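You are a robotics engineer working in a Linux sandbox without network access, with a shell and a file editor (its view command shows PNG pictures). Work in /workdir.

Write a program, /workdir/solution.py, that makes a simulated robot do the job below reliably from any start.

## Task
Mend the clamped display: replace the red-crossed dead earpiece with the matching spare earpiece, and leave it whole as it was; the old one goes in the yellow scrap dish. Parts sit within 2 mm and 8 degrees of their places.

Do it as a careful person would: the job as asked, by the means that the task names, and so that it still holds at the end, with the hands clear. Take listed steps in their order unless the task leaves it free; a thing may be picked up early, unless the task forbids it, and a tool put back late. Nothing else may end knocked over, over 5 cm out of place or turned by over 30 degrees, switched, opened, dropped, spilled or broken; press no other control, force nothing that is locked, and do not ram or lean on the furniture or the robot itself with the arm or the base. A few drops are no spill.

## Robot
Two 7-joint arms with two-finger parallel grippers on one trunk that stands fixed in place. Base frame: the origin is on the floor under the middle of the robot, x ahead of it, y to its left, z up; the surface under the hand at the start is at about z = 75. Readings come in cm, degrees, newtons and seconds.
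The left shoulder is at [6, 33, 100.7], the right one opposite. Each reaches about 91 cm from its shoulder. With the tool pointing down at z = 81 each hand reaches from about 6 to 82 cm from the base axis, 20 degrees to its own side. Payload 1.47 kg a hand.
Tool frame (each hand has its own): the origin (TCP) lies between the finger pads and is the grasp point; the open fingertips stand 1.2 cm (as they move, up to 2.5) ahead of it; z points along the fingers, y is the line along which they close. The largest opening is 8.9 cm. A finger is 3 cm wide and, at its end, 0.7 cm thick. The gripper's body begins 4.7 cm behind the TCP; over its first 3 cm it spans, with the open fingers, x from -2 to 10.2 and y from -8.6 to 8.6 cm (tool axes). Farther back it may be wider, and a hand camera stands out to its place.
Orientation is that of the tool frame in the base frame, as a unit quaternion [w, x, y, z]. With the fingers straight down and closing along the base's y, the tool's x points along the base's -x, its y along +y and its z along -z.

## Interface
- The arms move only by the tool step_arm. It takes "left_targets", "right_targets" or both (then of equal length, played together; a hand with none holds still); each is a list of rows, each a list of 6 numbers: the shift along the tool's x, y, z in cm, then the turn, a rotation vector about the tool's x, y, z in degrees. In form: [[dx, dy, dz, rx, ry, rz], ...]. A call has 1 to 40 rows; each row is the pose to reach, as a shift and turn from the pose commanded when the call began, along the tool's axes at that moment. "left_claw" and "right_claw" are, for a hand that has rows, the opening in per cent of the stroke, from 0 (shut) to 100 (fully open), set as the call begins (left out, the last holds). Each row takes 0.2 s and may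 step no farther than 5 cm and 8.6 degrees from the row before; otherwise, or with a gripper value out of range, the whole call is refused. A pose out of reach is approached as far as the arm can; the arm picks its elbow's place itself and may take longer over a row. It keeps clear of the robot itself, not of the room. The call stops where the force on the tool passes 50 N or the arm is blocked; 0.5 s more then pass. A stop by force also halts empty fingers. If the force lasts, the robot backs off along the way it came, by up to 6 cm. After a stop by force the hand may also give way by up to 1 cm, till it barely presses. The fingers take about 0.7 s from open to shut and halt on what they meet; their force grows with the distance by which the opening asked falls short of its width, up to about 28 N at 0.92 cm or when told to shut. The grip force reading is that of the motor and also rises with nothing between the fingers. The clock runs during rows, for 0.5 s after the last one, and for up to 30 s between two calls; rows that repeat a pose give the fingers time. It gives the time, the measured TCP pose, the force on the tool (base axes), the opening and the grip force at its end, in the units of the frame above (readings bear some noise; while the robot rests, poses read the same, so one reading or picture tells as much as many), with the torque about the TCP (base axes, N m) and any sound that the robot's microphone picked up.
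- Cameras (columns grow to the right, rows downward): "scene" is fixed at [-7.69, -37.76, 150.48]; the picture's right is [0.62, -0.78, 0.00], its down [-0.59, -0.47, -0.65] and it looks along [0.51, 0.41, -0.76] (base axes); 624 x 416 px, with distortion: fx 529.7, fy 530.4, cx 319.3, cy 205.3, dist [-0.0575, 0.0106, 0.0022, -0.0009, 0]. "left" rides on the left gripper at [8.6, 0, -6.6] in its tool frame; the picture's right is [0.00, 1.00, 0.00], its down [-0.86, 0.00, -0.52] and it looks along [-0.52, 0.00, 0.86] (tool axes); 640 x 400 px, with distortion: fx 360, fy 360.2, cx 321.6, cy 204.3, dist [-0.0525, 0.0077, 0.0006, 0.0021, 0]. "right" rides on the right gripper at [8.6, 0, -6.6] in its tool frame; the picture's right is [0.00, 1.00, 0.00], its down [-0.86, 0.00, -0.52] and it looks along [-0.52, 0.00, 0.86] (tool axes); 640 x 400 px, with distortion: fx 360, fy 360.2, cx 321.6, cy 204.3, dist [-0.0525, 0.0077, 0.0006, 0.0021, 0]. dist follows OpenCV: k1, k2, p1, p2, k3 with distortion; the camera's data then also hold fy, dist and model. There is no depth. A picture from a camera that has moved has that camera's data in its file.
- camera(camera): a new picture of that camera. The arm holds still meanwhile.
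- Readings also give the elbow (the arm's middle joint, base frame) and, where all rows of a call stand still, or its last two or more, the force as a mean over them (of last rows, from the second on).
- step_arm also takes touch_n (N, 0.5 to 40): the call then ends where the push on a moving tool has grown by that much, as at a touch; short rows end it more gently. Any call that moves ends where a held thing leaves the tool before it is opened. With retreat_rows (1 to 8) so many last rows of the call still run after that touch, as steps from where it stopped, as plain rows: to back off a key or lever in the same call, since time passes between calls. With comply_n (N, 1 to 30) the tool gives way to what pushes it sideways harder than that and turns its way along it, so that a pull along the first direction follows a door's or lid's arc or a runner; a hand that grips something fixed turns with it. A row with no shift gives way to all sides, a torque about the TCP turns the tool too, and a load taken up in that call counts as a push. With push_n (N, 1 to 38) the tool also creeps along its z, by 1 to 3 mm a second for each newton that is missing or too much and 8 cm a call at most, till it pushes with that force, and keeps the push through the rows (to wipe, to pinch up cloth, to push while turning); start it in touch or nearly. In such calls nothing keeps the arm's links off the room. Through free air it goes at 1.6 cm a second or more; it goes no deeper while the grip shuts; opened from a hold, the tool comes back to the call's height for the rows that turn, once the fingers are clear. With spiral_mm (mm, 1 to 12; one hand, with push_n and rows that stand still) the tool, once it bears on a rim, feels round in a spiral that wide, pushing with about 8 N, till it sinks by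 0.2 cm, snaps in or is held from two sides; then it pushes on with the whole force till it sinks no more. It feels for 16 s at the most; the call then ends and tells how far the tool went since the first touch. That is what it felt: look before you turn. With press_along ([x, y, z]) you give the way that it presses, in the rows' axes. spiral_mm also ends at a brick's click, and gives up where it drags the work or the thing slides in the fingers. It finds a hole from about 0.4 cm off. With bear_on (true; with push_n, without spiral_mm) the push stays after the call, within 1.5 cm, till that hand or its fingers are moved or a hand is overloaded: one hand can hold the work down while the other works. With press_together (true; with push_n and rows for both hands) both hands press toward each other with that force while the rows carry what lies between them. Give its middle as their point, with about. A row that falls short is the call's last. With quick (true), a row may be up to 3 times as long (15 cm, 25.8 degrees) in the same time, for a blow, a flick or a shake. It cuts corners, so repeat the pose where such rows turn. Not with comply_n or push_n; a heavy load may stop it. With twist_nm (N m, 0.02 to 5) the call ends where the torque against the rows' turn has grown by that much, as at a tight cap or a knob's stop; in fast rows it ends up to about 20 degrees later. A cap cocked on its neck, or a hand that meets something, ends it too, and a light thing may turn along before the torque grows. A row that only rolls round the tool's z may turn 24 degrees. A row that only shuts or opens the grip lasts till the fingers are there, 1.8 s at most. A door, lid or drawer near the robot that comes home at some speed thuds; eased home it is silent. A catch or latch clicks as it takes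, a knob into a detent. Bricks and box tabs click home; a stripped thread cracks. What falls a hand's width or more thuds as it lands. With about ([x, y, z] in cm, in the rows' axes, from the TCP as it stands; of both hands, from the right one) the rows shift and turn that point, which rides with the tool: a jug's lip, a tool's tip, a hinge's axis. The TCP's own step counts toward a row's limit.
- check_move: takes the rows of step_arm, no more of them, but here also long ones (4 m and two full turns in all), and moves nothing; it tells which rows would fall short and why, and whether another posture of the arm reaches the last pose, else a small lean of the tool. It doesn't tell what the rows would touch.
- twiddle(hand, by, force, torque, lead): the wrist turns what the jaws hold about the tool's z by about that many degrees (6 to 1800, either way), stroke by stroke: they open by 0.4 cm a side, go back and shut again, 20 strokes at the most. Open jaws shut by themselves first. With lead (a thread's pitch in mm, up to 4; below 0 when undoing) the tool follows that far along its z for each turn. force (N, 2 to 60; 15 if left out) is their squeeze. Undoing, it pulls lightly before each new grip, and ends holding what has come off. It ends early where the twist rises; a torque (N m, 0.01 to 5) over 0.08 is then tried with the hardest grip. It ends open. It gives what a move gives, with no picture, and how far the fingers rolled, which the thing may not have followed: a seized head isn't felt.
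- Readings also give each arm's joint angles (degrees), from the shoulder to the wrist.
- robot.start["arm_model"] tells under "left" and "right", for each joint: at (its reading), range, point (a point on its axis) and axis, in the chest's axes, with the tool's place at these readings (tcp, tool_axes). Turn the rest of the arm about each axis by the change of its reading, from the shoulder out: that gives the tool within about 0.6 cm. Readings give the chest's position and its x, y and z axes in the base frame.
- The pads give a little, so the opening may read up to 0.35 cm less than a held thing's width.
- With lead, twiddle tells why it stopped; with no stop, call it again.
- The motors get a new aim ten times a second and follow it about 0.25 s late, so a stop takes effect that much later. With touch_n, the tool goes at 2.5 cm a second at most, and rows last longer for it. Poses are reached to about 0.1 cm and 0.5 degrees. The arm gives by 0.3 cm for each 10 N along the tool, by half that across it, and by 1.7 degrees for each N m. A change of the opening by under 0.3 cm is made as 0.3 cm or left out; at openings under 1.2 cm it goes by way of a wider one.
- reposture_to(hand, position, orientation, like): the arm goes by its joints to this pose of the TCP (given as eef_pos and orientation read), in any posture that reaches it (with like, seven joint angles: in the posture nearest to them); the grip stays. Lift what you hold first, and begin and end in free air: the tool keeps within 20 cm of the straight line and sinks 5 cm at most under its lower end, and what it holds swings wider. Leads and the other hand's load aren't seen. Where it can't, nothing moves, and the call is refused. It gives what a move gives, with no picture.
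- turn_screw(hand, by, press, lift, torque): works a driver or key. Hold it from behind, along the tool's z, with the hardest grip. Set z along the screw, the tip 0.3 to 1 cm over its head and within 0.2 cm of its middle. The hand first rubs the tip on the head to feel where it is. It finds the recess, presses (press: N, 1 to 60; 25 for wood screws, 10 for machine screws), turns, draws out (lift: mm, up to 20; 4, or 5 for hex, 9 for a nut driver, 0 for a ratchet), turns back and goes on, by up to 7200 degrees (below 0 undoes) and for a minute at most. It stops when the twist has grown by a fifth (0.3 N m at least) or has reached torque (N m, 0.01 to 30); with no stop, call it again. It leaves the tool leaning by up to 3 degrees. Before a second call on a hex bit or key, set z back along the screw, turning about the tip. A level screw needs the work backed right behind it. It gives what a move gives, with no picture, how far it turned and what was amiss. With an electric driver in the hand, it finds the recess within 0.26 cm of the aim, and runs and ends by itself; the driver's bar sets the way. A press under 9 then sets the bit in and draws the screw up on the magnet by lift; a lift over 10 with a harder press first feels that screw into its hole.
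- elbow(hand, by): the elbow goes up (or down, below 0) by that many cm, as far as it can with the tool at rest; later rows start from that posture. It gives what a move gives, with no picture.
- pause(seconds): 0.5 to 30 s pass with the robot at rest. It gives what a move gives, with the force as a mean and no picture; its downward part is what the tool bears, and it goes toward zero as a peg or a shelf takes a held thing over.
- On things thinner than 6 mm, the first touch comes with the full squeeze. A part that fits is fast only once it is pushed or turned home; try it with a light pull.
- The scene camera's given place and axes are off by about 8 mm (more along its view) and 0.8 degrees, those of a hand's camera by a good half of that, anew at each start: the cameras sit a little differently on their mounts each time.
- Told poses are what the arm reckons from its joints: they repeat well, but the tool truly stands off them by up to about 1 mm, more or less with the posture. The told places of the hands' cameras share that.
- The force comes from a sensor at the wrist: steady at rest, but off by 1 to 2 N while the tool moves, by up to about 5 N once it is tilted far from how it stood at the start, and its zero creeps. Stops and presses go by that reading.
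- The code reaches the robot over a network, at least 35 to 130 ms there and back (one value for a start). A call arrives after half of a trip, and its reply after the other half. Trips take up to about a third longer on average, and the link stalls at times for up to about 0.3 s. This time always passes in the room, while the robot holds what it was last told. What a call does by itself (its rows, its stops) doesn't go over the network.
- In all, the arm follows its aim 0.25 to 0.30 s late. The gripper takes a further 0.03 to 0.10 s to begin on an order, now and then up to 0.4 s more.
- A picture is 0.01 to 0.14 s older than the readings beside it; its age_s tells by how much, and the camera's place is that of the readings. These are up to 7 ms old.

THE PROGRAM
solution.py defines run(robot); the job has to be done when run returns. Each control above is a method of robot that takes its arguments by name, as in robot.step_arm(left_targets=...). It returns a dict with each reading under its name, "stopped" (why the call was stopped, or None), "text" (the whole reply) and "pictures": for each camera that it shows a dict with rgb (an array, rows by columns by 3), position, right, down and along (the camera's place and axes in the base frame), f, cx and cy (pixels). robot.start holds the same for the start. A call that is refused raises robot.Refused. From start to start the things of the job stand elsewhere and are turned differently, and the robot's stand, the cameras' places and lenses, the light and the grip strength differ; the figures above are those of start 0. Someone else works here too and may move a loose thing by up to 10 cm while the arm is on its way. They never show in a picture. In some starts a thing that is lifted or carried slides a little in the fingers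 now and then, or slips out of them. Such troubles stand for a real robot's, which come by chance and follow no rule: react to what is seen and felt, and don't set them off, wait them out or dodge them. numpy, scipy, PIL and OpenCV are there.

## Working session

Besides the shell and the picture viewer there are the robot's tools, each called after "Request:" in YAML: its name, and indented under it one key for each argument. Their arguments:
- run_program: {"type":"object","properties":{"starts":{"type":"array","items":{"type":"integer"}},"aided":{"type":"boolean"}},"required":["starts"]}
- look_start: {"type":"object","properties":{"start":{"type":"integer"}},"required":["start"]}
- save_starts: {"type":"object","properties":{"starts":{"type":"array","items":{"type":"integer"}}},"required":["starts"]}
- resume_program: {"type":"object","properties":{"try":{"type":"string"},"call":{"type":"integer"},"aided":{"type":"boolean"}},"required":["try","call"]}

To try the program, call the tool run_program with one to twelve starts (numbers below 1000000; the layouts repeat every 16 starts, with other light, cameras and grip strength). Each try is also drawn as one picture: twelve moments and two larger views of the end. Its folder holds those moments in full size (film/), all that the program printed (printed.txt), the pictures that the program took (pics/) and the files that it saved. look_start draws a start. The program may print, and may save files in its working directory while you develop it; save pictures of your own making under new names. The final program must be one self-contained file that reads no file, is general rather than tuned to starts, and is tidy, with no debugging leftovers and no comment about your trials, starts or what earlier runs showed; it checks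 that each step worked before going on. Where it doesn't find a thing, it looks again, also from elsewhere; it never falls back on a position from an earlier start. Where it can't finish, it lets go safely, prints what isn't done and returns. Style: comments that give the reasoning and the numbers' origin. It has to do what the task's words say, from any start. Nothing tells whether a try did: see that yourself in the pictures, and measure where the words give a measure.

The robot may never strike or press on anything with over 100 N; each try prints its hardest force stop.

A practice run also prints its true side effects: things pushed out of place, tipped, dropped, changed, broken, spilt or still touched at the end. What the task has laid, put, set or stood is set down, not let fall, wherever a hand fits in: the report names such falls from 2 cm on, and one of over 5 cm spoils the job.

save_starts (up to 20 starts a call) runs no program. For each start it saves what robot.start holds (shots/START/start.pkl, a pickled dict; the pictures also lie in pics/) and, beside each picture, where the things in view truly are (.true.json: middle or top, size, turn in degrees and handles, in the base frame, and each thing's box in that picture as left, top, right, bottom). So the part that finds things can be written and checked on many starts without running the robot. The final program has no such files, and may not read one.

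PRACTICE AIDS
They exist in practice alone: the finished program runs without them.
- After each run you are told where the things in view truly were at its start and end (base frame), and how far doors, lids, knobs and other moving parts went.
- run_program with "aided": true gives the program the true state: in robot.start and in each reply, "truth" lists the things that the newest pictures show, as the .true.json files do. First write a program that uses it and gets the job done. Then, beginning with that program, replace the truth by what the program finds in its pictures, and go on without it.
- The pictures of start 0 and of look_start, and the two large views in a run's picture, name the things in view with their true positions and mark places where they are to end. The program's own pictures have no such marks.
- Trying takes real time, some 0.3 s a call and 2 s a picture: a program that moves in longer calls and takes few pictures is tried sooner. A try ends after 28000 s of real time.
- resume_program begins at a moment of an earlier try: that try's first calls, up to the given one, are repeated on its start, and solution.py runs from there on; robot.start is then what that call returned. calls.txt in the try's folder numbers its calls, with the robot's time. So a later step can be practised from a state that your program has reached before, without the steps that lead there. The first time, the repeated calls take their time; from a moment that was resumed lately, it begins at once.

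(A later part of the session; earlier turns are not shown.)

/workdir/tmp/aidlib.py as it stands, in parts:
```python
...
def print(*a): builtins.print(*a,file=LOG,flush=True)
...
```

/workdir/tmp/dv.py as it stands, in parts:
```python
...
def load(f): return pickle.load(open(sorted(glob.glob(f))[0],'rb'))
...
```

Request:
run_program:
  starts: [20000,31009,42018,53027,64036,75045,86054,97063,108072,119081,130090,141099]

```text
start 20000: the program ran to its end; ended at 253 s after 181 calls; force stops 0; side effects: none; picture: runs/030_start20000/film.png
truly, at the start (base frame, cm): matching spare earpiece middle [33.3, -7.1, 76.2], turned -100.0 degrees; earpiece bracket middle [43.2, -8.0, 77.1], turned -90.0 degrees; red-crossed dead earpiece middle [44.4, -9.0, 76.9], turned -90.0 degrees; yellow scrap dish top [36.3, -26.7, 75.4], turned -69.0 degrees; curing button middle [57.0, -34.0, 81.3], slid to -0.0 (shut 0.0, open 0.2); yellow microfibre cloth middle [59.8, -46.2, 75.1], its own corners [[51.6, -38.3, 75.1], [51.9, -54.0, 75.1], [67.6, -53.9, 75.1], [67.3, -38.2, 75.1]], 100% lying open; curing box middle [63.5, -30.5, 78.1], turned -90.0 degrees; curing drawer middle [60.4, -30.5, 76.5], slid to 0.0 (shut 0.0, open 15.0); glue pot lid middle [53.8, -20.3, 76.6], turned -90.0 degrees; yellow scrap dish middle [36.3, -26.7, 75.8], turned -69.0 degrees; swabs drawer middle [80.6, -39.9, 87.0], slid to 0.0 (shut 0.0, open 9.5); cells drawer middle [80.6, -46.2, 87.0], slid to 0.0 (shut 0.0, open 9.5); cleaner start button middle [57.6, -18.5, 78.3], slid to -0.0 (shut 0.0, open 0.2); ultraviolet glue pot middle [53.8, -20.3, 75.9], turned -90.0 degrees; cleaner lid middle [63.3, -13.5, 86.7], turned to -0.0 degrees (shut 0.0, open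 105.0); spare drawer middle [80.6, -52.5, 87.0], slid to -0.0 (shut 0.0, open 9.5)
truly, at the end (base frame, cm): matching spare earpiece middle [44.4, -9.0, 76.9], turned -90.0 degrees; earpiece bracket middle [43.2, -8.0, 77.1], turned -90.0 degrees; red-crossed dead earpiece middle [36.4, -26.7, 75.6], turned -68.0 degrees; yellow scrap dish top [36.3, -26.7, 75.4], turned -69.0 degrees; broad spare earpiece middle [34.1, -1.5, 76.2], turned -100.0 degrees; narrow spare earpiece middle [32.5, -12.1, 76.2], turned -100.0 degrees; red spares mat middle [32.8, -8.8, 75.5], turned -100.0 degrees; logic board middle [53.5, -6.0, 75.1], turned -86.0 degrees; logic board middle [53.5, -13.5, 75.1], turned -95.0 degrees; cleaner lid middle [63.3, -13.5, 86.7], turned to -0.0 degrees (shut 0.0, open 105.0); glue pot lid middle [53.8, -20.3, 76.6], turned -90.0 degrees; cleaner start button middle [57.6, -18.5, 78.3], slid to -0.0 (shut 0.0, open 0.2); glue brush middle [52.0, 3.8, 75.4], turned -90.0 degrees; ultraviolet glue pot middle [53.8, -20.3, 75.9], turned -90.0 degrees; ultrasonic cleaner middle [63.5, -13.5, 80.7], turned -90.0 degrees; charging pad middle [59.5, 3.2, 75.5], turned -90.0 degrees
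truly, parts that move: curing button slides from 0 (shut) to 2 (open) mm: -0 at the start, -0 to -0 on the way, -0 at the end; curing drawer slides from 0 (shut) to 150 (open) mm: 0 at the start, 0 to 0 on the way, 0 at the end; swabs drawer slides from 0 (shut) to 95 (open) mm: 0 at the start, 0 to 0 on the way, 0 at the end; cells drawer slides from 0 (shut) to 95 (open) mm: 0 at the start, 0 to 0 on the way, 0 at the end; cleaner start button slides from 0 (shut) to 2 (open) mm: -0 at the start, -0 to -0 on the way, -0 at the end; cleaner lid turns from 0 (shut) to 105 (open) degrees: -0 at the start, -0 to -0 on the way, -0 at the end; spare drawer slides from 0 (shut) to 95 (open) mm: -0 at the start, -0 to -0 on the way, -0 at the end; test button slides from 0 (shut) to 2 (open) mm: -0 at the start, -0 to -0 on the way, -0 at the end
The earpiece is replaced.

start 31009: the program ran to its end; ended at 257 s after 182 calls; force stops 0; side effects: none; picture: runs/030_start31009/film.png
truly, at the start (base frame, cm): matching spare earpiece middle [31.9, -1.2, 76.2], turned -85.0 degrees; earpiece bracket middle [43.2, -3.0, 77.1], turned -90.0 degrees; red-crossed dead earpiece middle [44.4, -4.0, 76.9], turned -90.0 degrees; yellow scrap dish top [34.1, -29.4, 75.4], turned -79.0 degrees; cleaner lid middle [63.3, -8.5, 86.7], turned to -0.0 degrees (shut 0.0, open 105.0); glue brush middle [52.0, 8.8, 75.4], turned -90.0 degrees; logic board middle [53.5, -1.0, 75.1], turned -86.0 degrees; test button middle [54.5, 17.5, 77.3], slid to -0.0 (shut 0.0, open 0.2); curing button middle [57.0, -29.0, 81.3], slid to -0.0 (shut 0.0, open 0.2); broad spare earpiece middle [31.2, 4.4, 76.2], turned -85.0 degrees; charging pad middle [59.5, 8.2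, 75.5], turned -90.0 degrees; yellow scrap dish middle [34.1, -29.4, 75.8], turned -79.0 degrees; logic board middle [53.5, -8.5, 75.1], turned -95.0 degrees; red spares mat middle [31.9, -3.1, 75.5], turned -85.0 degrees; narrow spare earpiece middle [32.4, -6.3, 76.2], turned -85.0 degrees; ultrasonic cleaner middle [63.5, -8.5, 80.7], turned -90.0 degrees
truly, at the end (base frame, cm): matching spare earpiece middle [44.4, -4.0, 76.9], turned -90.0 degrees; earpiece bracket middle [43.2, -3.0, 77.1], turned -90.0 degrees; red-crossed dead earpiece middle [34.2, -29.4, 75.6], turned -79.0 degrees; yellow scrap dish top [34.1, -29.4, 75.4], turned -79.0 degrees; logic board middle [53.5, -1.0, 75.1], turned -86.0 degrees; red spares mat middle [31.9, -3.1, 75.5], turned -85.0 degrees; logic board middle [53.5, -8.5, 75.1], turned -95.0 degrees; cleaner lid middle [63.3, -8.5, 86.7], turned to -0.0 degrees (shut 0.0, open 105.0); glue pot lid middle [53.8, -15.3, 76.6], turned -90.0 degrees; cleaner start button middle [57.6, -13.5, 78.3], slid to -0.0 (shut 0.0, open 0.2); glue brush middle [52.0, 8.8, 75.4], turned -90.0 degrees; ultraviolet glue pot middle [53.8, -15.3, 75.9], turned -90.0 degrees; ultrasonic cleaner middle [63.5, -8.5, 80.7], turned -90.0 degrees; charging pad middle [59.5, 8.2, 75.5], turned -90.0 degrees; test button middle [54.5, 17.5, 77.3], slid to -0.0 (shut 0.0, open 0.2); curing button middle [57.0, -29.0, 81.3], slid to -0.0 (shut 0.0, open 0.2)
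truly, parts that move: cleaner lid turns from 0 (shut) to 105 (open) degrees: -0 at the start, -0 to -0 on the way, -0 at the end; test button slides from 0 (shut) to 2 (open) mm: -0 at the start, -0 to -0 on the way, -0 at the end; curing button slides from 0 (shut) to 2 (open) mm: -0 at the start, -0 to -0 on the way, -0 at the end; cleaner start button slides from 0 (shut) to 2 (open) mm: -0 at the start, -0 to -0 on the way, -0 at the end; curing drawer slides from 0 (shut) to 150 (open) mm: 0 at the start, 0 to 0 on the way, 0 at the end; heat dial turns from 0 (shut) to 180 (open) degrees: 0 at the start, 0 to 0 on the way, 0 at the end
The earpiece is replaced.

start 42018: the program ran to its end; ended at 232 s after 176 calls; force stops 0; side effects: none; picture: runs/030_start42018/film.png
truly, at the start (base frame, cm): matching spare earpiece middle [43.3, -15.5, 76.2], turned -86.0 degrees; earpiece bracket middle [53.2, -13.0, 77.1], turned -90.0 degrees; red-crossed dead earpiece middle [54.4, -14.0, 76.9], turned -90.0 degrees; yellow scrap dish top [49.2, -41.2, 75.4], turned -112.0 degrees; broad spare earpiece middle [42.7, -9.9, 76.2], turned -86.0 degrees; yellow scrap dish middle [49.2, -41.2, 75.8], turned -112.0 degrees; glue brush middle [62.0, -1.2, 75.4], turned -90.0 degrees; test button middle [64.5, 7.5, 77.3], slid to -0.0 (shut 0.0, open 0.2); red spares mat middle [43.3, -17.3, 75.5], turned -86.0 degrees; curing button middle [67.0, -39.0, 81.3], slid to -0.0 (shut 0.0, open 0.2); narrow spare earpiece middle [43.7, -20.6, 76.2], turned -86.0 degrees; logic board middle [63.5, -11.0, 75.1], turned -86.0 degrees; speaker tester middle [67.5, 10.5, 76.3], turned -90.0 degrees; charging pad middle [69.5, -1.8, 75.5], turned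 -90.0 degrees; heat dial middle [65.3, 21.4, 77.9], turned to 0.0 degrees (shut 0.0, open 180.0); new screen middle [33.7, -70.7, 75.1], turned 180.0 degrees
truly, at the end (base frame, cm): matching spare earpiece middle [54.4, -14.0, 76.9], turned -90.0 degrees; earpiece bracket middle [53.2, -13.0, 77.1], turned -90.0 degrees; red-crossed dead earpiece middle [49.1, -41.1, 75.6], turned -112.0 degrees; yellow scrap dish top [49.2, -41.2, 75.4], turned -112.0 degrees; broad spare earpiece middle [42.7, -9.9, 76.2], turned -86.0 degrees; logic board middle [63.5, -11.0, 75.1], turned -86.0 degrees; red spares mat middle [43.3, -17.3, 75.5], turned -86.0 degrees; narrow spare earpiece middle [43.7, -20.6, 76.2], turned -86.0 degrees; logic board middle [63.5, -18.5, 75.1], turned -95.0 degrees; cleaner lid middle [73.3, -18.5, 86.7], turned to -0.0 degrees (shut 0.0, open 105.0); glue pot lid middle [63.8, -25.3, 76.6], turned -90.0 degrees; cleaner start button middle [67.6, -23.5, 78.3], slid to -0.0 (shut 0.0, open 0.2); glue brush middle [62.0, -1.2, 75.4], turned -90.0 degrees; ultraviolet glue pot middle [63.8, -25.3, 75.9], turned -90.0 degrees; ultrasonic cleaner middle [73.5, -18.5, 80.7], turned -90.0 degrees; charging pad middle [69.5, -1.8, 75.5], turned -90.0 degrees
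truly, parts that move: test button slides from 0 (shut) to 2 (open) mm: -0 at the start, -0 to -0 on the way, -0 at the end; curing button slides from 0 (shut) to 2 (open) mm: -0 at the start, -0 to -0 on the way, -0 at the end; heat dial turns from 0 (shut) to 180 (open) degrees: 0 at the start, 0 to 0 on the way, 0 at the end; curing drawer slides from 0 (shut) to 150 (open) mm: 0 at the start, 0 to 0 on the way, 0 at the end; cleaner start button slides from 0 (shut) to 2 (open) mm: -0 at the start, -0 to -0 on the way, -0 at the end; cleaner lid turns from 0 (shut) to 105 (open) degrees: -0 at the start, -0 to -0 on the way, -0 at the end
The earpiece is replaced.

start 53027: the program ran to its end; ended at 247 s after 184 calls; force stops 0; side effects: none; picture: runs/030_start53027/film.png
truly, at the start (base frame, cm): matching spare earpiece middle [32.8, -0.3, 76.2], turned -92.0 degrees; earpiece bracket middle [43.2, -3.0, 77.1], turned -90.0 degrees; red-crossed dead earpiece middle [44.4, -4.0, 76.9], turned -90.0 degrees; yellow scrap dish top [44.3, -25.4, 75.4], turned -81.0 degrees; broad spare earpiece middle [32.9, 5.4, 76.2], turned -92.0 degrees; red spares mat middle [32.6, -2.1, 75.5], turned -92.0 degrees; narrow spare earpiece middle [32.7, -5.4, 76.2], turned -92.0 degrees; curing button middle [57.0, -29.0, 81.3], slid to -0.0 (shut 0.0, open 0.2); glue brush middle [52.0, 8.8, 75.4], turned -90.0 degrees; yellow scrap dish middle [44.3, -25.4, 75.8], turned -81.0 degrees; test button middle [54.5, 17.5, 77.3], slid to -0.0 (shut 0.0, open 0.2); logic board middle [53.5, -1.0, 75.1], turned -86.0 degrees; cleaner lid middle [63.3, -8.5, 86.7], turned to -0.0 degrees (shut 0.0, open 105.0); glue pot lid middle [53.8, -15.3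, 76.6], turned -90.0 degrees; charging pad middle [59.5, 8.2, 75.5], turned -90.0 degrees; speaker tester middle [57.5, 20.5, 76.3], turned -90.0 degrees
truly, at the end (base frame, cm): matching spare earpiece middle [44.4, -4.0, 76.9], turned -90.0 degrees; earpiece bracket middle [43.2, -3.0, 77.1], turned -90.0 degrees; red-crossed dead earpiece middle [44.3, -25.5, 75.6], turned -81.0 degrees; yellow scrap dish top [44.3, -25.4, 75.4], turned -81.0 degrees; narrow spare earpiece middle [32.7, -5.4, 76.2], turned -92.0 degrees; logic board middle [53.5, -1.0, 75.1], turned -86.0 degrees; red spares mat middle [32.6, -2.1, 75.5], turned -92.0 degrees; logic board middle [53.5, -8.5, 75.1], turned -95.0 degrees; broad spare earpiece middle [32.9, 5.4, 76.2], turned -92.0 degrees; cleaner lid middle [63.3, -8.5, 86.7], turned to -0.0 degrees (shut 0.0, open 105.0); glue pot lid middle [53.8, -15.3, 76.6], turned -90.0 degrees; cleaner start button middle [57.6, -13.5, 78.3], slid to -0.0 (shut 0.0, open 0.2); glue brush middle [52.0, 8.8, 75.4], turned -90.0 degrees; ultraviolet glue pot middle [53.8, -15.3, 75.9], turned -90.0 degrees; ultrasonic cleaner middle [63.5, -8.5, 80.7], turned -90.0 degrees; charging pad middle [59.5, 8.2, 75.5], turned -90.0 degrees
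truly, parts that move: curing button slides from 0 (shut) to 2 (open) mm: -0 at the start, -0 to -0 on the way, -0 at the end; test button slides from 0 (shut) to 2 (open) mm: -0 at the start, -0 to -0 on the way, -0 at the end; cleaner lid turns from 0 (shut) to 105 (open) degrees: -0 at the start, -0 to -0 on the way, -0 at the end; heat dial turns from 0 (shut) to 180 (open) degrees: 0 at the start, 0 to 0 on the way, 0 at the end; cleaner start button slides from 0 (shut) to 2 (open) mm: -0 at the start, -0 to -0 on the way, -0 at the end; curing drawer slides from 0 (shut) to 150 (open) mm: 0 at the start, 0 to 0 on the way, 0 at the end; heating plate switch turns from -9 (shut) to 9 (open) degrees: -9 at the start, -9 to -9 on the way, -9 at the end
The earpiece is replaced.

start 64036: the program ran to its end; ended at 233 s after 179 calls; force stops 0; side effects: none; picture: runs/030_start64036/film.png
truly, at the start (base frame, cm): matching spare earpiece middle [32.7, -1.1, 76.2], turned -86.0 degrees; earpiece bracket middle [43.2, -3.0, 77.1], turned -90.0 degrees; red-crossed dead earpiece middle [44.4, -4.0, 76.9], turned -90.0 degrees; yellow scrap dish top [33.3, -26.5, 75.4], turned -111.0 degrees; curing button middle [57.0, -29.0, 81.3], slid to -0.0 (shut 0.0, open 0.2); curing drawer middle [60.4, -25.5, 76.5], slid to 0.0 (shut 0.0, open 15.0); yellow scrap dish middle [33.3, -26.5, 75.8], turned -111.0 degrees; curing box middle [63.5, -25.5, 78.1], turned -90.0 degrees; yellow microfibre cloth middle [59.8, -41.2, 75.1], its own corners [[51.6, -33.3, 75.1], [51.9, -49.0, 75.1], [67.6, -49.0, 75.1], [67.3, -33.2, 75.1]], 100% lying open; broad spare earpiece middle [32.2, 4.5, 76.2], turned -86.0 degrees; glue pot lid middle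 [53.8, -15.3, 76.6], turned -90.0 degrees; ultraviolet glue pot middle [53.8, -15.3, 75.9], turned -90.0 degrees; cleaner start button middle [57.6, -13.5, 78.3], slid to -0.0 (shut 0.0, open 0.2); cleaner lid middle [63.3, -8.5, 86.7], turned to -0.0 degrees (shut 0.0, open 105.0); test button middle [54.5, 17.5, 77.3], slid to -0.0 (shut 0.0, open 0.2); glue brush middle [52.0, 8.8, 75.4], turned -90.0 degrees
truly, at the end (base frame, cm): matching spare earpiece middle [44.4, -4.0, 76.9], turned -90.0 degrees; earpiece bracket middle [43.2, -3.0, 77.1], turned -90.0 degrees; red-crossed dead earpiece middle [33.3, -26.6, 75.6], turned -111.0 degrees; yellow scrap dish top [33.3, -26.5, 75.4], turned -111.0 degrees; narrow spare earpiece middle [33.1, -6.2, 76.2], turned -86.0 degrees; logic board middle [53.5, -1.0, 75.1], turned -86.0 degrees; red spares mat middle [32.7, -3.0, 75.5], turned -86.0 degrees; logic board middle [53.5, -8.5, 75.1], turned -95.0 degrees; cleaner lid middle [63.3, -8.5, 86.7], turned to -0.0 degrees (shut 0.0, open 105.0); broad spare earpiece middle [32.2, 4.5, 76.2], turned -86.0 degrees; glue pot lid middle [53.8, -15.3, 76.6], turned -90.0 degrees; cleaner start button middle [57.6, -13.5, 78.3], slid to -0.0 (shut 0.0, open 0.2); glue brush middle [52.0, 8.8, 75.4], turned -90.0 degrees; ultraviolet glue pot middle [53.8, -15.3, 75.9], turned -90.0 degrees; ultrasonic cleaner middle [63.5, -8.5, 80.7], turned -90.0 degrees; charging pad middle [59.5, 8.2, 75.5], turned -90.0 degrees
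truly, parts that move: curing button slides from 0 (shut) to 2 (open) mm: -0 at the start, -0 to -0 on the way, -0 at the end; curing drawer slides from 0 (shut) to 150 (open) mm: 0 at the start, 0 to 0 on the way, 0 at the end; cleaner start button slides from 0 (shut) to 2 (open) mm: -0 at the start, -0 to -0 on the way, -0 at the end; cleaner lid turns from 0 (shut) to 105 (open) degrees: -0 at the start, -0 to -0 on the way, -0 at the end; test button slides from 0 (shut) to 2 (open) mm: -0 at the start, -0 to -0 on the way, -0 at the end; heat dial turns from 0 (shut) to 180 (open) degrees: 0 at the start, 0 to 0 on the way, 0 at the end; swabs drawer slides from 0 (shut) to 95 (open) mm: 0 at the start, 0 to 0 on the way, 0 at the end; cells drawer slides from 0 (shut) to 95 (open) mm: 0 at the start, 0 to 0 on the way, 0 at the end
The earpiece is replaced.

start 75045: the program ran to its end; ended at 250 s after 184 calls; force stops 0; side effects: none; picture: runs/030_start75045/film.png
truly, at the start (base frame, cm): matching spare earpiece middle [32.8, -13.6, 76.2], turned -96.0 degrees; earpiece bracket middle [43.2, -13.0, 77.1], turned -90.0 degrees; red-crossed dead earpiece middle [44.4, -14.0, 76.9], turned -90.0 degrees; yellow scrap dish top [42.1, -42.3, 75.4], turned -68.0 degrees; curing button middle [57.0, -39.0, 81.3], slid to -0.0 (shut 0.0, open 0.2); yellow scrap dish middle [42.1, -42.3, 75.8], turned -68.0 degrees; cleaner lid middle [63.3, -18.5, 86.7], turned to -0.0 degrees (shut 0.0, open 105.0); glue brush middle [52.0, -1.2, 75.4], turned -90.0 degrees; test button middle [54.5, 7.5, 77.3], slid to -0.0 (shut 0.0, open 0.2); broad spare earpiece middle [33.2, -7.9, 76.2], turned -96.0 degrees; logic board middle [53.5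, -11.0, 75.1], turned -86.0 degrees; yellow microfibre cloth middle [59.8, -51.2, 75.1], its own corners [[51.6, -43.3, 75.1], [51.9, -59.0, 75.1], [67.6, -58.9, 75.1], [67.3, -43.2, 75.1]], 100% lying open; charging pad middle [59.5, -1.8, 75.5], turned -90.0 degrees; curing drawer middle [60.4, -35.5, 76.5], slid to 0.0 (shut 0.0, open 15.0); curing box middle [63.5, -35.5, 78.1], turned -90.0 degrees; speaker tester middle [57.5, 10.5, 76.3], turned -90.0 degrees
truly, at the end (base frame, cm): matching spare earpiece middle [44.5, -14.0, 76.9], turned -90.0 degrees; earpiece bracket middle [43.2, -13.0, 77.1], turned -90.0 degrees; red-crossed dead earpiece middle [42.0, -42.2, 75.6], turned -67.0 degrees; yellow scrap dish top [42.1, -42.3, 75.4], turned -68.0 degrees; broad spare earpiece middle [33.2, -7.9, 76.2], turned -96.0 degrees; logic board middle [53.5, -11.0, 75.1], turned -86.0 degrees; red spares mat middle [32.4, -15.4, 75.5], turned -96.0 degrees; narrow spare earpiece middle [32.3, -18.7, 76.2], turned -96.0 degrees; logic board middle [53.5, -18.5, 75.1], turned -95.0 degrees; cleaner lid middle [63.3, -18.5, 86.7], turned to -0.0 degrees (shut 0.0, open 105.0); glue pot lid middle [53.8, -25.3, 76.6], turned -90.0 degrees; glue brush middle [52.0, -1.2, 75.4], turned -90.0 degrees; cleaner start button middle [57.6, -23.5, 78.3], slid to -0.0 (shut 0.0, open 0.2); ultraviolet glue pot middle [53.8, -25.3, 75.9], turned -90.0 degrees; ultrasonic cleaner middle [63.5, -18.5, 80.7], turned -90.0 degrees; charging pad middle [59.5, -1.8, 75.5], turned -90.0 degrees
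truly, parts that move: curing button slides from 0 (shut) to 2 (open) mm: -0 at the start, -0 to -0 on the way, -0 at the end; cleaner lid turns from 0 (shut) to 105 (open) degrees: -0 at the start, -0 to -0 on the way, -0 at the end; test button slides from 0 (shut) to 2 (open) mm: -0 at the start, -0 to -0 on the way, -0 at the end; curing drawer slides from 0 (shut) to 150 (open) mm: 0 at the start, 0 to 0 on the way, 0 at the end; heating plate switch turns from -9 (shut) to 9 (open) degrees: -9 at the start, -9 to -9 on the way, -9 at the end; heat dial turns from 0 (shut) to 180 (open) degrees: 0 at the start, 0 to 0 on the way, 0 at the end; cleaner start button slides from 0 (shut) to 2 (open) mm: -0 at the start, -0 to -0 on the way, -0 at the end
The earpiece is replaced.

start 86054: the program ran to its end; ended at 281 s after 214 calls; force stops 0; side effects: none; picture: runs/030_start86054/film.png
truly, at the start (base frame, cm): matching spare earpiece middle [42.3, 0.4, 76.2], turned -85.0 degrees; earpiece bracket middle [53.2, -3.0, 77.1], turned -90.0 degrees; red-crossed dead earpiece middle [54.4, -4.0, 76.9], turned -90.0 degrees; yellow scrap dish top [53.6, -27.6, 75.4], turned -124.0 degrees; broad spare earpiece middle [41.7, 6.0, 76.2], turned -85.0 degrees; red spares mat middle [42.3, -1.4, 75.5], turned -85.0 degrees; narrow spare earpiece middle [42.8, -4.7, 76.2], turned -85.0 degrees; glue brush middle [62.0, 8.8, 75.4], turned -90.0 degrees; test button middle [64.5, 17.5, 77.3], slid to -0.0 (shut 0.0, open 0.2); logic board middle [63.5, -1.0, 75.1], turned -86.0 degrees; yellow scrap dish middle [53.6, -27.6, 75.8], turned -124.0 degrees; charging pad middle [69.5, 8.2, 75.5], turned -90.0 degrees; cleaner lid middle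 [73.3, -8.5, 86.7], turned to -0.0 degrees (shut 0.0, open 105.0); logic board middle [63.5, -8.5, 75.1], turned -95.0 degrees; speaker tester middle [67.5, 20.5, 76.3], turned -90.0 degrees; glue pot lid middle [63.8, -15.3, 76.6], turned -90.0 degrees
truly, at the end (base frame, cm): matching spare earpiece middle [54.4, -4.0, 76.9], turned -90.0 degrees; earpiece bracket middle [53.2, -3.0, 77.1], turned -90.0 degrees; red-crossed dead earpiece middle [53.6, -27.7, 75.6], turned -124.0 degrees; yellow scrap dish top [53.6, -27.6, 75.4], turned -124.0 degrees; narrow spare earpiece middle [42.8, -4.7, 76.2], turned -85.0 degrees; logic board middle [63.5, -1.0, 75.1], turned -86.0 degrees; red spares mat middle [42.3, -1.4, 75.5], turned -85.0 degrees; logic board middle [63.5, -8.5, 75.1], turned -95.0 degrees; cleaner lid middle [73.3, -8.5, 86.7], turned to -0.0 degrees (shut 0.0, open 105.0); broad spare earpiece middle [41.7, 6.0, 76.2], turned -85.0 degrees; glue pot lid middle [63.8, -15.3, 76.6], turned -90.0 degrees; glue brush middle [62.0, 8.8, 75.4], turned -90.0 degrees; cleaner start button middle [67.6, -13.5, 78.3], slid to -0.0 (shut 0.0, open 0.2); ultraviolet glue pot middle [63.8, -15.3, 75.9], turned -90.0 degrees; ultrasonic cleaner middle [73.5, -8.5, 80.7], turned -90.0 degrees; charging pad middle [69.5, 8.2, 75.5], turned -90.0 degrees
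truly, parts that move: test button slides from 0 (shut) to 2 (open) mm: -0 at the start, -0 to -0 on the way, -0 at the end; cleaner lid turns from 0 (shut) to 105 (open) degrees: -0 at the start, -0 to -0 on the way, -0 at the end; curing button slides from 0 (shut) to 2 (open) mm: -0 at the start, -0 to -0 on the way, -0 at the end; cleaner start button slides from 0 (shut) to 2 (open) mm: -0 at the start, -0 to -0 on the way, -0 at the end; heat dial turns from 0 (shut) to 180 (open) degrees: 0 at the start, 0 to 0 on the way, 0 at the end; curing drawer slides from 0 (shut) to 150 (open) mm: 0 at the start, 0 to 0 on the way, 0 at the end
The earpiece is replaced.

start 97063: the program ran to its end; ended at 236 s after 177 calls; force stops 0; side effects: none; picture: runs/030_start97063/film.png
truly, at the start (base frame, cm): matching spare earpiece middle [44.0, -0.3, 76.2], turned -92.0 degrees; earpiece bracket middle [53.2, -3.0, 77.1], turned -90.0 degrees; red-crossed dead earpiece middle [54.4, -4.0, 76.9], turned -90.0 degrees; yellow scrap dish top [53.8, -24.0, 75.4], turned -58.0 degrees; broad spare earpiece middle [44.1, 5.4, 76.2], turned -92.0 degrees; glue brush middle [62.0, 8.8, 75.4], turned -90.0 degrees; red spares mat middle [43.8, -2.1, 75.5], turned -92.0 degrees; test button middle [64.5, 17.5, 77.3], slid to -0.0 (shut 0.0, open 0.2); narrow spare earpiece middle [43.9, -5.4, 76.2], turned -92.0 degrees; logic board middle [63.5, -1.0, 75.1], turned -86.0 degrees; speaker tester middle [67.5, 20.5, 76.3], turned -90.0 degrees; charging pad middle [69.5, 8.2, 75.5], turned -90.0 degrees; cleaner lid middle [73.3, -8.5, 86.7], turned to -0.0 degrees (shut 0.0, open 105.0); heat dial middle [65.3, 31.4, 77.9], turned to 0.0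 degrees (shut 0.0, open 180.0); logic board middle [63.5, -8.5, 75.1], turned -95.0 degrees; yellow scrap dish middle [53.8, -24.0, 75.8], turned -58.0 degrees
truly, at the end (base frame, cm): matching spare earpiece middle [54.4, -4.0, 76.9], turned -90.0 degrees; earpiece bracket middle [53.2, -3.0, 77.1], turned -90.0 degrees; red-crossed dead earpiece middle [53.8, -24.0, 75.6], turned -58.0 degrees; yellow scrap dish top [53.8, -24.0, 75.4], turned -58.0 degrees; narrow spare earpiece middle [43.9, -5.4, 76.2], turned -92.0 degrees; red spares mat middle [43.8, -2.1, 75.5], turned -92.0 degrees; logic board middle [63.5, -1.0, 75.1], turned -86.0 degrees; broad spare earpiece middle [44.1, 5.4, 76.2], turned -92.0 degrees; logic board middle [63.5, -8.5, 75.1], turned -95.0 degrees; cleaner lid middle [73.3, -8.5, 86.7], turned to -0.0 degrees (shut 0.0, open 105.0); glue pot lid middle [63.8, -15.3, 76.6], turned -90.0 degrees; cleaner start button middle [67.6, -13.5, 78.3], slid to -0.0 (shut 0.0, open 0.2); glue brush middle [62.0, 8.8, 75.4], turned -90.0 degrees; ultraviolet glue pot middle [63.8, -15.3, 75.9], turned -90.0 degrees; ultrasonic cleaner middle [73.5, -8.5, 80.7], turned -90.0 degrees; charging pad middle [69.5, 8.2, 75.5], turned -90.0 degrees
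truly, parts that move: test button slides from 0 (shut) to 2 (open) mm: -0 at the start, -0 to -0 on the way, -0 at the end; cleaner lid turns from 0 (shut) to 105 (open) degrees: -0 at the start, -0 to -0 on the way, -0 at the end; heat dial turns from 0 (shut) to 180 (open) degrees: 0 at the start, 0 to 0 on the way, 0 at the end; curing button slides from 0 (shut) to 2 (open) mm: -0 at the start, -0 to -0 on the way, -0 at the end; cleaner start button slides from 0 (shut) to 2 (open) mm: -0 at the start, -0 to -0 on the way, -0 at the end; curing drawer slides from 0 (shut) to 150 (open) mm: 0 at the start, 0 to 0 on the way, 0 at the end
The earpiece is replaced.

start 108072: the program ran to its end; ended at 237 s after 180 calls; force stops 0; side effects: none; picture: runs/030_start108072/film.png
truly, at the start (base frame, cm): matching spare earpiece middle [42.2, -5.1, 76.2], turned -91.0 degrees; earpiece bracket middle [53.2, -3.0, 77.1], turned -90.0 degrees; red-crossed dead earpiece middle [54.4, -4.0, 76.9], turned -90.0 degrees; yellow scrap dish top [55.0, -22.8, 75.4], turned -90.0 degrees; broad spare earpiece middle [42.2, 0.5, 76.2], turned -91.0 degrees; narrow spare earpiece middle [42.2, -10.2, 76.2], turned -91.0 degrees; glue brush middle [62.0, 8.8, 75.4], turned -90.0 degrees; red spares mat middle [42.1, -7.0, 75.5], turned -91.0 degrees; test button middle [64.5, 17.5, 77.3], slid to -0.0 (shut 0.0, open 0.2); yellow scrap dish middle [55.0, -22.8, 75.8], turned -90.0 degrees; logic board middle [63.5, -1.0, 75.1], turned -86.0 degrees; speaker tester middle [67.5, 20.5, 76.3], turned -90.0 degrees; charging pad middle [69.5, 8.2, 75.5], turned -90.0 degrees; curing button middle [67.0, -29.0, 81.3], slid to -0.0 (shut 0.0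, open 0.2); cleaner lid middle [73.3, -8.5, 86.7], turned to -0.0 degrees (shut 0.0, open 105.0); glue pot lid middle [63.8, -15.3, 76.6], turned -90.0 degrees
truly, at the end (base frame, cm): matching spare earpiece middle [54.5, -4.0, 76.9], turned -90.0 degrees; earpiece bracket middle [53.2, -3.0, 77.1], turned -90.0 degrees; red-crossed dead earpiece middle [55.0, -22.9, 75.6], turned -89.0 degrees; yellow scrap dish top [55.0, -22.8, 75.4], turned -90.0 degrees; broad spare earpiece middle [42.2, 0.5, 76.2], turned -91.0 degrees; logic board middle [63.5, -1.0, 75.1], turned -86.0 degrees; logic board middle [63.5, -8.5, 75.1], turned -95.0 degrees; red spares mat middle [42.1, -7.0, 75.5], turned -91.0 degrees; narrow spare earpiece middle [42.2, -10.2, 76.2], turned -91.0 degrees; cleaner lid middle [73.3, -8.5, 86.7], turned to -0.0 degrees (shut 0.0, open 105.0); glue pot lid middle [63.8, -15.3, 76.6], turned -90.0 degrees; glue brush middle [62.0, 8.8, 75.4], turned -90.0 degrees; cleaner start button middle [67.6, -13.5, 78.3], slid to -0.0 (shut 0.0, open 0.2); ultraviolet glue pot middle [63.8, -15.3, 75.9], turned -90.0 degrees; ultrasonic cleaner middle [73.5, -8.5, 80.7], turned -90.0 degrees; charging pad middle [69.5, 8.2, 75.5], turned -90.0 degrees
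truly, parts that move: test button slides from 0 (shut) to 2 (open) mm: -0 at the start, -0 to -0 on the way, -0 at the end; curing button slides from 0 (shut) to 2 (open) mm: -0 at the start, -0 to -0 on the way, -0 at the end; cleaner lid turns from 0 (shut) to 105 (open) degrees: -0 at the start, -0 to -0 on the way, -0 at the end; cleaner start button slides from 0 (shut) to 2 (open) mm: -0 at the start, -0 to -0 on the way, -0 at the end; heat dial turns from 0 (shut) to 180 (open) degrees: 0 at the start, 0 to 0 on the way, 0 at the end; curing drawer slides from 0 (shut) to 150 (open) mm: 0 at the start, 0 to 0 on the way, 0 at the end
The earpiece is replaced.

start 119081: the program ran to its end; ended at 238 s after 174 calls; force stops 0; side effects: none; picture: runs/030_start119081/film.png
truly, at the start (base frame, cm): matching spare earpiece middle [37.2, 1.6, 76.2], turned -93.0 degrees; earpiece bracket middle [48.2, -3.0, 77.1], turned -90.0 degrees; red-crossed dead earpiece middle [49.4, -4.0, 76.9], turned -90.0 degrees; yellow scrap dish top [50.1, -25.6, 75.4], turned -65.0 degrees; yellow scrap dish middle [50.1, -25.6, 75.8], turned -65.0 degrees; curing button middle [62.0, -29.0, 81.3], slid to -0.0 (shut 0.0, open 0.2); broad spare earpiece middle [37.4, 7.2, 76.2], turned -93.0 degrees; glue brush middle [57.0, 8.8, 75.4], turned -90.0 degrees; red spares mat middle [37.0, -0.3, 75.5], turned -93.0 degrees; test button middle [59.5, 17.5, 77.3], slid to -0.0 (shut 0.0, open 0.2); narrow spare earpiece middle [37.0, -3.5, 76.2], turned -93.0 degrees; glue pot lid middle [58.8, -15.3, 76.6], turned -90.0 degrees; curing drawer middle [65.4, -25.5, 76.5], slid to 0.0 (shut 0.0, open 15.0); ultraviolet glue pot middle [58.8, -15.3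, 75.9], turned -90.0 degrees; logic board middle [58.5, -1.0, 75.1], turned -86.0 degrees; cleaner lid middle [68.3, -8.5, 86.7], turned to -0.0 degrees (shut 0.0, open 105.0)
truly, at the end (base frame, cm): matching spare earpiece middle [49.5, -4.0, 76.9], turned -90.0 degrees; earpiece bracket middle [48.2, -3.0, 77.1], turned -90.0 degrees; red-crossed dead earpiece middle [50.0, -25.6, 75.6], turned -64.0 degrees; yellow scrap dish top [50.1, -25.6, 75.4], turned -65.0 degrees; narrow spare earpiece middle [37.0, -3.5, 76.2], turned -93.0 degrees; logic board middle [58.5, -1.0, 75.1], turned -86.0 degrees; logic board middle [58.5, -8.5, 75.1], turned -95.0 degrees; cleaner lid middle [68.3, -8.5, 86.7], turned to -0.0 degrees (shut 0.0, open 105.0); red spares mat middle [37.0, -0.3, 75.5], turned -93.0 degrees; glue pot lid middle [58.8, -15.3, 76.6], turned -90.0 degrees; broad spare earpiece middle [37.4, 7.2, 76.2], turned -93.0 degrees; cleaner start button middle [62.6, -13.5, 78.3], slid to -0.0 (shut 0.0, open 0.2); glue brush middle [57.0, 8.8, 75.4], turned -90.0 degrees; ultraviolet glue pot middle [58.8, -15.3, 75.9], turned -90.0 degrees; ultrasonic cleaner middle [68.5, -8.5, 80.7], turned -90.0 degrees; charging pad middle [64.5, 8.2, 75.5], turned -90.0 degrees
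truly, parts that move: curing button slides from 0 (shut) to 2 (open) mm: -0 at the start, -0 to -0 on the way, -0 at the end; test button slides from 0 (shut) to 2 (open) mm: -0 at the start, -0 to -0 on the way, -0 at the end; curing drawer slides from 0 (shut) to 150 (open) mm: 0 at the start, 0 to 0 on the way, 0 at the end; cleaner lid turns from 0 (shut) to 105 (open) degrees: -0 at the start, -0 to -0 on the way, -0 at the end; cleaner start button slides from 0 (shut) to 2 (open) mm: -0 at the start, -0 to -0 on the way, -0 at the end; heat dial turns from 0 (shut) to 180 (open) degrees: 0 at the start, 0 to 0 on the way, 0 at the end
The earpiece is replaced.

start 130090: the program ran to its end; ended at 252 s after 180 calls; force stops 0; side effects: none; picture: runs/030_start130090/film.png
truly, at the start (base frame, cm): matching spare earpiece middle [32.9, -9.3, 76.2], turned -91.0 degrees; earpiece bracket middle [43.2, -8.0, 77.1], turned -90.0 degrees; red-crossed dead earpiece middle [44.4, -9.0, 76.9], turned -90.0 degrees; yellow scrap dish top [38.6, -29.1, 75.4], turned -65.0 degrees; curing button middle [57.0, -34.0, 81.3], slid to -0.0 (shut 0.0, open 0.2); yellow scrap dish middle [38.6, -29.1, 75.8], turned -65.0 degrees; glue pot lid middle [53.8, -20.3, 76.6], turned -90.0 degrees; ultraviolet glue pot middle [53.8, -20.3, 75.9], turned -90.0 degrees; cleaner start button middle [57.6, -18.5, 78.3], slid to -0.0 (shut 0.0, open 0.2); curing drawer middle [60.4, -30.5, 76.5], slid to 0.0 (shut 0.0, open 15.0); cleaner lid middle [63.3, -13.5, 86.7], turned to -0.0 degrees (shut 0.0, open 105.0); curing box middle [63.5, -30.5, 78.1], turned -90.0 degrees; narrow spare earpiece middle [32.9, -14.4, 76.2], turned -91.0 degrees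; broad spare earpiece middle [32.8, -3.6, 76.2], turned -91.0 degrees; logic board middle [53.5, -13.5, 75.1], turned -95.0 degrees; yellow microfibre cloth middle [59.8, -46.2, 75.1], its own corners [[51.6, -38.3, 75.1], [51.9, -54.0, 75.1], [67.6, -54.0, 75.1], [67.3, -38.2, 75.1]], 100% lying open
truly, at the end (base frame, cm): matching spare earpiece middle [44.4, -9.0, 76.9], turned -90.0 degrees; earpiece bracket middle [43.2, -8.0, 77.1], turned -90.0 degrees; red-crossed dead earpiece middle [38.5, -29.1, 75.6], turned -64.0 degrees; yellow scrap dish top [38.6, -29.1, 75.4], turned -65.0 degrees; broad spare earpiece middle [32.8, -3.6, 76.2], turned -91.0 degrees; logic board middle [53.5, -6.0, 75.1], turned -86.0 degrees; red spares mat middle [32.7, -11.1, 75.5], turned -91.0 degrees; narrow spare earpiece middle [32.9, -14.4, 76.2], turned -91.0 degrees; logic board middle [53.5, -13.5, 75.1], turned -95.0 degrees; cleaner lid middle [63.3, -13.5, 86.7], turned to -0.0 degrees (shut 0.0, open 105.0); glue pot lid middle [53.8, -20.3, 76.6], turned -90.0 degrees; glue brush middle [52.0, 3.8, 75.4], turned -90.0 degrees; cleaner start button middle [57.6, -18.5, 78.3], slid to -0.0 (shut 0.0, open 0.2); ultraviolet glue pot middle [53.8, -20.3, 75.9], turned -90.0 degrees; ultrasonic cleaner middle [63.5, -13.5, 80.7], turned -90.0 degrees; charging pad middle [59.5, 3.2, 75.5], turned -90.0 degrees
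truly, parts that move: curing button slides from 0 (shut) to 2 (open) mm: -0 at the start, -0 to -0 on the way, -0 at the end; cleaner start button slides from 0 (shut) to 2 (open) mm: -0 at the start, -0 to -0 on the way, -0 at the end; curing drawer slides from 0 (shut) to 150 (open) mm: 0 at the start, 0 to 0 on the way, 0 at the end; cleaner lid turns from 0 (shut) to 105 (open) degrees: -0 at the start, -0 to -0 on the way, -0 at the end; test button slides from 0 (shut) to 2 (open) mm: -0 at the start, -0 to -0 on the way, -0 at the end; heat dial turns from 0 (shut) to 180 (open) degrees: 0 at the start, 0 to 0 on the way, 0 at the end
The earpiece is replaced.

start 141099: the program ran to its end; ended at 234 s after 176 calls; force stops 0; side effects: none; picture: runs/030_start141099/film.png
truly, at the start (base frame, cm): matching spare earpiece middle [52.2, -2.9, 76.2], turned -92.0 degrees; selfie camera middle [62.4, -3.0, 77.0], turned -90.0 degrees; earpiece bracket middle [63.2, -3.0, 77.1], turned -90.0 degrees; red-crossed dead earpiece middle [64.4, -4.0, 76.9], turned -90.0 degrees; yellow scrap dish top [54.2, -21.7, 75.4], turned -76.0 degrees; broad spare earpiece middle [52.3, 2.8, 76.2], turned -92.0 degrees; red spares mat middle [52.0, -4.7, 75.5], turned -92.0 degrees; yellow scrap dish middle [54.2, -21.7, 75.8], turned -76.0 degrees; narrow spare earpiece middle [52.1, -8.0, 76.2], turned -92.0 degrees; glue brush middle [72.0, 8.8, 75.4], turned -90.0 degrees; test button middle [74.5, 17.5, 77.3], slid to -0.0 (shut 0.0, open 0.2); logic board middle [73.5, -1.0, 75.1], turned -86.0 degrees; speaker tester middle [77.5, 20.5, 76.3], turned -90.0 degrees; heat dial middle [75.3, 31.4, 77.9], turned to 0.0 degrees (shut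 0.0, open 180.0); charging pad middle [79.5, 8.2, 75.5], turned -90.0 degrees; glue pot lid middle [73.8, -15.3, 76.6], turned -90.0 degrees
truly, at the end (base frame, cm): matching spare earpiece middle [64.4, -4.0, 76.9], turned -89.0 degrees; selfie camera middle [62.4, -3.0, 77.0], turned -92.0 degrees; earpiece bracket middle [63.2, -3.0, 77.1], turned -90.0 degrees; red-crossed dead earpiece middle [54.2, -21.7, 75.6], turned -75.0 degrees; yellow scrap dish top [54.2, -21.7, 75.4], turned -76.0 degrees; logic board middle [73.5, -1.0, 75.1], turned -86.0 degrees; narrow spare earpiece middle [52.1, -8.0, 76.2], turned -92.0 degrees; broad spare earpiece middle [52.3, 2.8, 76.2], turned -92.0 degrees; red spares mat middle [52.0, -4.7, 75.5], turned -92.0 degrees; logic board middle [73.5, -8.5, 75.1], turned -95.0 degrees; cleaner lid middle [83.3, -8.5, 86.7], turned to -0.0 degrees (shut 0.0, open 105.0); glue pot lid middle [73.8, -15.3, 76.6], turned -90.0 degrees; glue brush middle [72.0, 8.8, 75.4], turned -90.0 degrees; cleaner start button middle [77.6, -13.5, 78.3], slid to -0.0 (shut 0.0, open 0.2); ultraviolet glue pot middle [73.8, -15.3, 75.9], turned -90.0 degrees; ultrasonic cleaner middle [83.5, -8.5, 80.7], turned -90.0 degrees
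truly, parts that move: test button slides from 0 (shut) to 2 (open) mm: -0 at the start, -0 to -0 on the way, -0 at the end; heat dial turns from 0 (shut) to 180 (open) degrees: 0 at the start, 0 to 0 on the way, 0 at the end; curing button slides from 0 (shut) to 2 (open) mm: -0 at the start, -0 to -0 on the way, -0 at the end; cleaner start button slides from 0 (shut) to 2 (open) mm: -0 at the start, -0 to -0 on the way, -0 at the end; cleaner lid turns from 0 (shut) to 105 (open) degrees: -0 at the start, -0 to -0 on the way, -0 at the end; curing drawer slides from 0 (shut) to 150 (open) mm: 0 at the start, 0 to 0 on the way, 0 at the end
The earpiece is replaced.
```

```bash
cd /workdir; d=runs/030_start86054; sed -n '60,63p' $d/calls.txt | cut -c1-200; ls $d/pics | head -4; for d in runs/030*; do echo $d $(grep -c 'left the tool' $d/calls.txt) $(grep -c -i 'snap' $d/calls.txt) $(grep -c -i 'thud' $d/calls.txt) $(ls $d/pics/*right.png | wc -l) $(cmp $d/solution.py solution.py && echo same); done
```

```text
60 78.8 s camera
61 83.3 s step_arm
62 83.3 s camera
63 85.0 s step_arm
000_left.json
000_left.png
000_right.json
000_right.png
runs/030_start108072 0 0 0 45 same
runs/030_start119081 0 0 0 43 same
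runs/030_start130090 0 0 0 46 same
runs/030_start141099 0 0 0 43 same
runs/030_start20000 0 0 0 43 same
runs/030_start31009 0 0 0 43 same
runs/030_start42018 0 0 0 43 same
runs/030_start53027 0 0 0 43 same
runs/030_start64036 0 0 0 43 same
runs/030_start75045 0 0 0 44 same
runs/030_start86054 0 0 0 52 same
runs/030_start97063 0 0 0 43 same
```

```bash
cd /workdir; cat > tmp/fin.py <<'E'
import glob,json,cv2,numpy as np,re
C={20000:(43.2,-8),31009:(43.2,-3),42018:(53.2,-13),53027:(43.2,-3),64036:(43.2,-3),75045:(43.2,-13),86054:(53.2,-3),97063:(53.2,-3),108072:(53.2,-3),119081:(48.2,-3),130090:(43.2,-8),141099:(63.2,-3)}
tiles=[]
for s,c in C.items():
    P=sorted(glob.glob(f'runs/030_start{s}/pics/*right.png'))[1:]
    J=[json.load(open(p[:-3]+'json')) for p in P]
    pos=np.array([j['position'] for j in J])-[c[0]-8.6,c[1],76.73+9.09]
    if len(P)!=42 or s==20000: print(s,' '.join(f'{i+1}:({a:.0f},{b:.0f},{z:.0f})' for i,(a,b,z) in enumerate(pos) if i>=4))
    # last look at the seat from the side before the bracket is fetched
    k=max(i for i in range(len(P)) if pos[i][1]>4); k=max(i for i in range(k) if abs(pos[i][1])<1 and pos[i][0]>3)
    tiles.append(cv2.putText(cv2.resize(cv2.imread(P[k])[60:300,200:400],None,fx=1.05,fy=1.05),str(s),(3,14),0,.5,(0,255,255),1))
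cv2.imwrite('tmp/a.png',np.vstack([np.hstack(tiles[:6]),np.hstack(tiles[6:])]))
E
python3 tmp/fin.py
```

```text
20000 5:(-8,0,14) 6:(-3,-22,14) 7:(4,0,2) 8:(4,0,2) 9:(0,0,1) 10:(5,6,2) 11:(1,0,2) 12:(2,0,2) 13:(-2,-0,1) 14:(6,-6,2) 15:(-6,-19,14) 16:(5,0,2) 17:(4,-0,2) 18:(5,0,2) 19:(1,0,1) 20:(-6,-19,14) 21:(-4,-18,2) 22:(4,0,2) 23:(-6,2,2) 24:(-10,4,0) 25:(1,0,1) 26:(5,-0,2) 27:(1,0,1) 28:(4,0,2) 29:(6,-6,2) 30:(2,-6,1) 31:(-2,0,1) 32:(2,0,2) 33:(-2,0,1) 34:(2,0,2) 35:(-2,0,1) 36:(5,7,2) 37:(1,7,-0) 38:(0,0,1) 39:(4,0,2) 40:(0,-0,2) 41:(4,0,2) 42:(0,0,1)
75045 5:(-8,-0,14) 6:(-3,-22,14) 7:(4,0,2) 8:(4,-0,2) 9:(0,-0,1) 10:(5,6,2) 11:(2,-0,2) 12:(2,-0,2) 13:(-2,-0,1) 14:(6,-6,2) 15:(-0,-29,14) 16:(5,0,2) 17:(4,-0,2) 18:(5,-0,2) 19:(1,0,1) 20:(-0,-29,14) 21:(2,-29,2) 22:(4,-0,2) 23:(-7,0,2) 24:(-11,1,0) 25:(1,0,1) 26:(5,-0,2) 27:(1,-0,1) 28:(4,-0,2) 29:(6,-6,2) 30:(3,-9,2) 31:(-1,-10,1) 32:(-3,0,1) 33:(1,-0,2) 34:(-3,-0,1) 35:(2,-0,2) 36:(-3,-0,1) 37:(4,6,2) 38:(0,7,-0) 39:(0,-0,1) 40:(4,-0,2) 41:(0,-0,2) 42:(4,-0,2) 43:(0,-0,1)
86054 5:(-8,0,14) 6:(-3,-22,14) 7:(4,0,2) 8:(4,0,2) 9:(0,0,1) 10:(5,7,2) 11:(2,0,2) 12:(2,0,2) 13:(-3,0,1) 14:(6,-6,2) 15:(1,-24,14) 16:(5,0,2) 17:(4,0,3) 18:(5,0,2) 19:(1,0,1) 20:(1,-24,14) 21:(3,-11,2) 22:(4,-7,3) 23:(4,0,2) 24:(3,-9,2) 25:(-1,-8,1) 26:(1,-25,14) 27:(4,-23,2) 28:(4,0,2) 29:(-8,4,2) 30:(-12,4,0) 31:(4,0,2) 32:(-8,4,2) 33:(-12,4,0) 34:(1,0,1) 35:(5,0,2) 36:(1,0,1) 37:(4,0,3) 38:(6,-6,2) 39:(2,-6,1) 40:(-2,0,1) 41:(2,0,2) 42:(-2,0,1) 43:(2,0,2) 44:(-2,0,1) 45:(5,7,2) 46:(1,7,-0) 47:(0,0,2) 48:(4,0,2) 49:(-0,0,2) 50:(4,0,2) 51:(-0,0,1)
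108072 5:(-8,-0,14) 6:(-3,-22,14) 7:(4,0,2) 8:(4,-0,2) 9:(0,-0,1) 10:(5,6,2) 11:(1,-0,2) 12:(2,-0,2) 13:(-2,-0,1) 14:(6,-6,2) 15:(3,-20,14) 16:(5,-0,2) 17:(4,-0,2) 18:(5,-0,2) 19:(1,-0,1) 20:(3,-20,14) 21:(5,-19,2) 22:(4,-0,2) 23:(-8,-1,2) 24:(-12,-1,0) 25:(1,-0,1) 26:(5,-0,2) 27:(1,-0,1) 28:(4,-0,2) 29:(6,-6,2) 30:(2,-6,1) 31:(-2,-0,1) 32:(2,-0,2) 33:(-2,-0,1) 34:(2,-0,2) 35:(-2,-0,1) 36:(5,6,2) 37:(2,6,14) 38:(7,16,2) 39:(5,13,-0) 40:(-0,-0,1) 41:(4,-0,2) 42:(0,-0,2) 43:(4,-0,2) 44:(0,-0,1)
130090 5:(-8,0,14) 6:(-3,-22,14) 7:(4,0,2) 8:(4,0,2) 9:(-0,0,1) 10:(4,6,2) 11:(1,0,2) 12:(1,0,2) 13:(-3,0,1) 14:(6,-6,2) 15:(-4,-21,14) 16:(4,0,2) 17:(4,0,2) 18:(5,0,2) 19:(1,0,1) 20:(-4,-21,14) 21:(-2,-20,3) 22:(4,0,2) 23:(-7,-0,2) 24:(-11,-0,1) 25:(1,0,1) 26:(5,0,2) 27:(1,0,1) 28:(4,0,2) 29:(6,-6,2) 30:(-0,-3,2) 31:(-0,-10,1) 32:(-3,0,1) 33:(1,0,2) 34:(-3,0,1) 35:(1,0,2) 36:(-3,0,1) 37:(4,7,2) 38:(0,7,-0) 39:(-0,0,1) 40:(4,0,2) 41:(1,0,14) 42:(4,2,2) 43:(-0,-0,2) 44:(4,0,2) 45:(-0,0,1)
```

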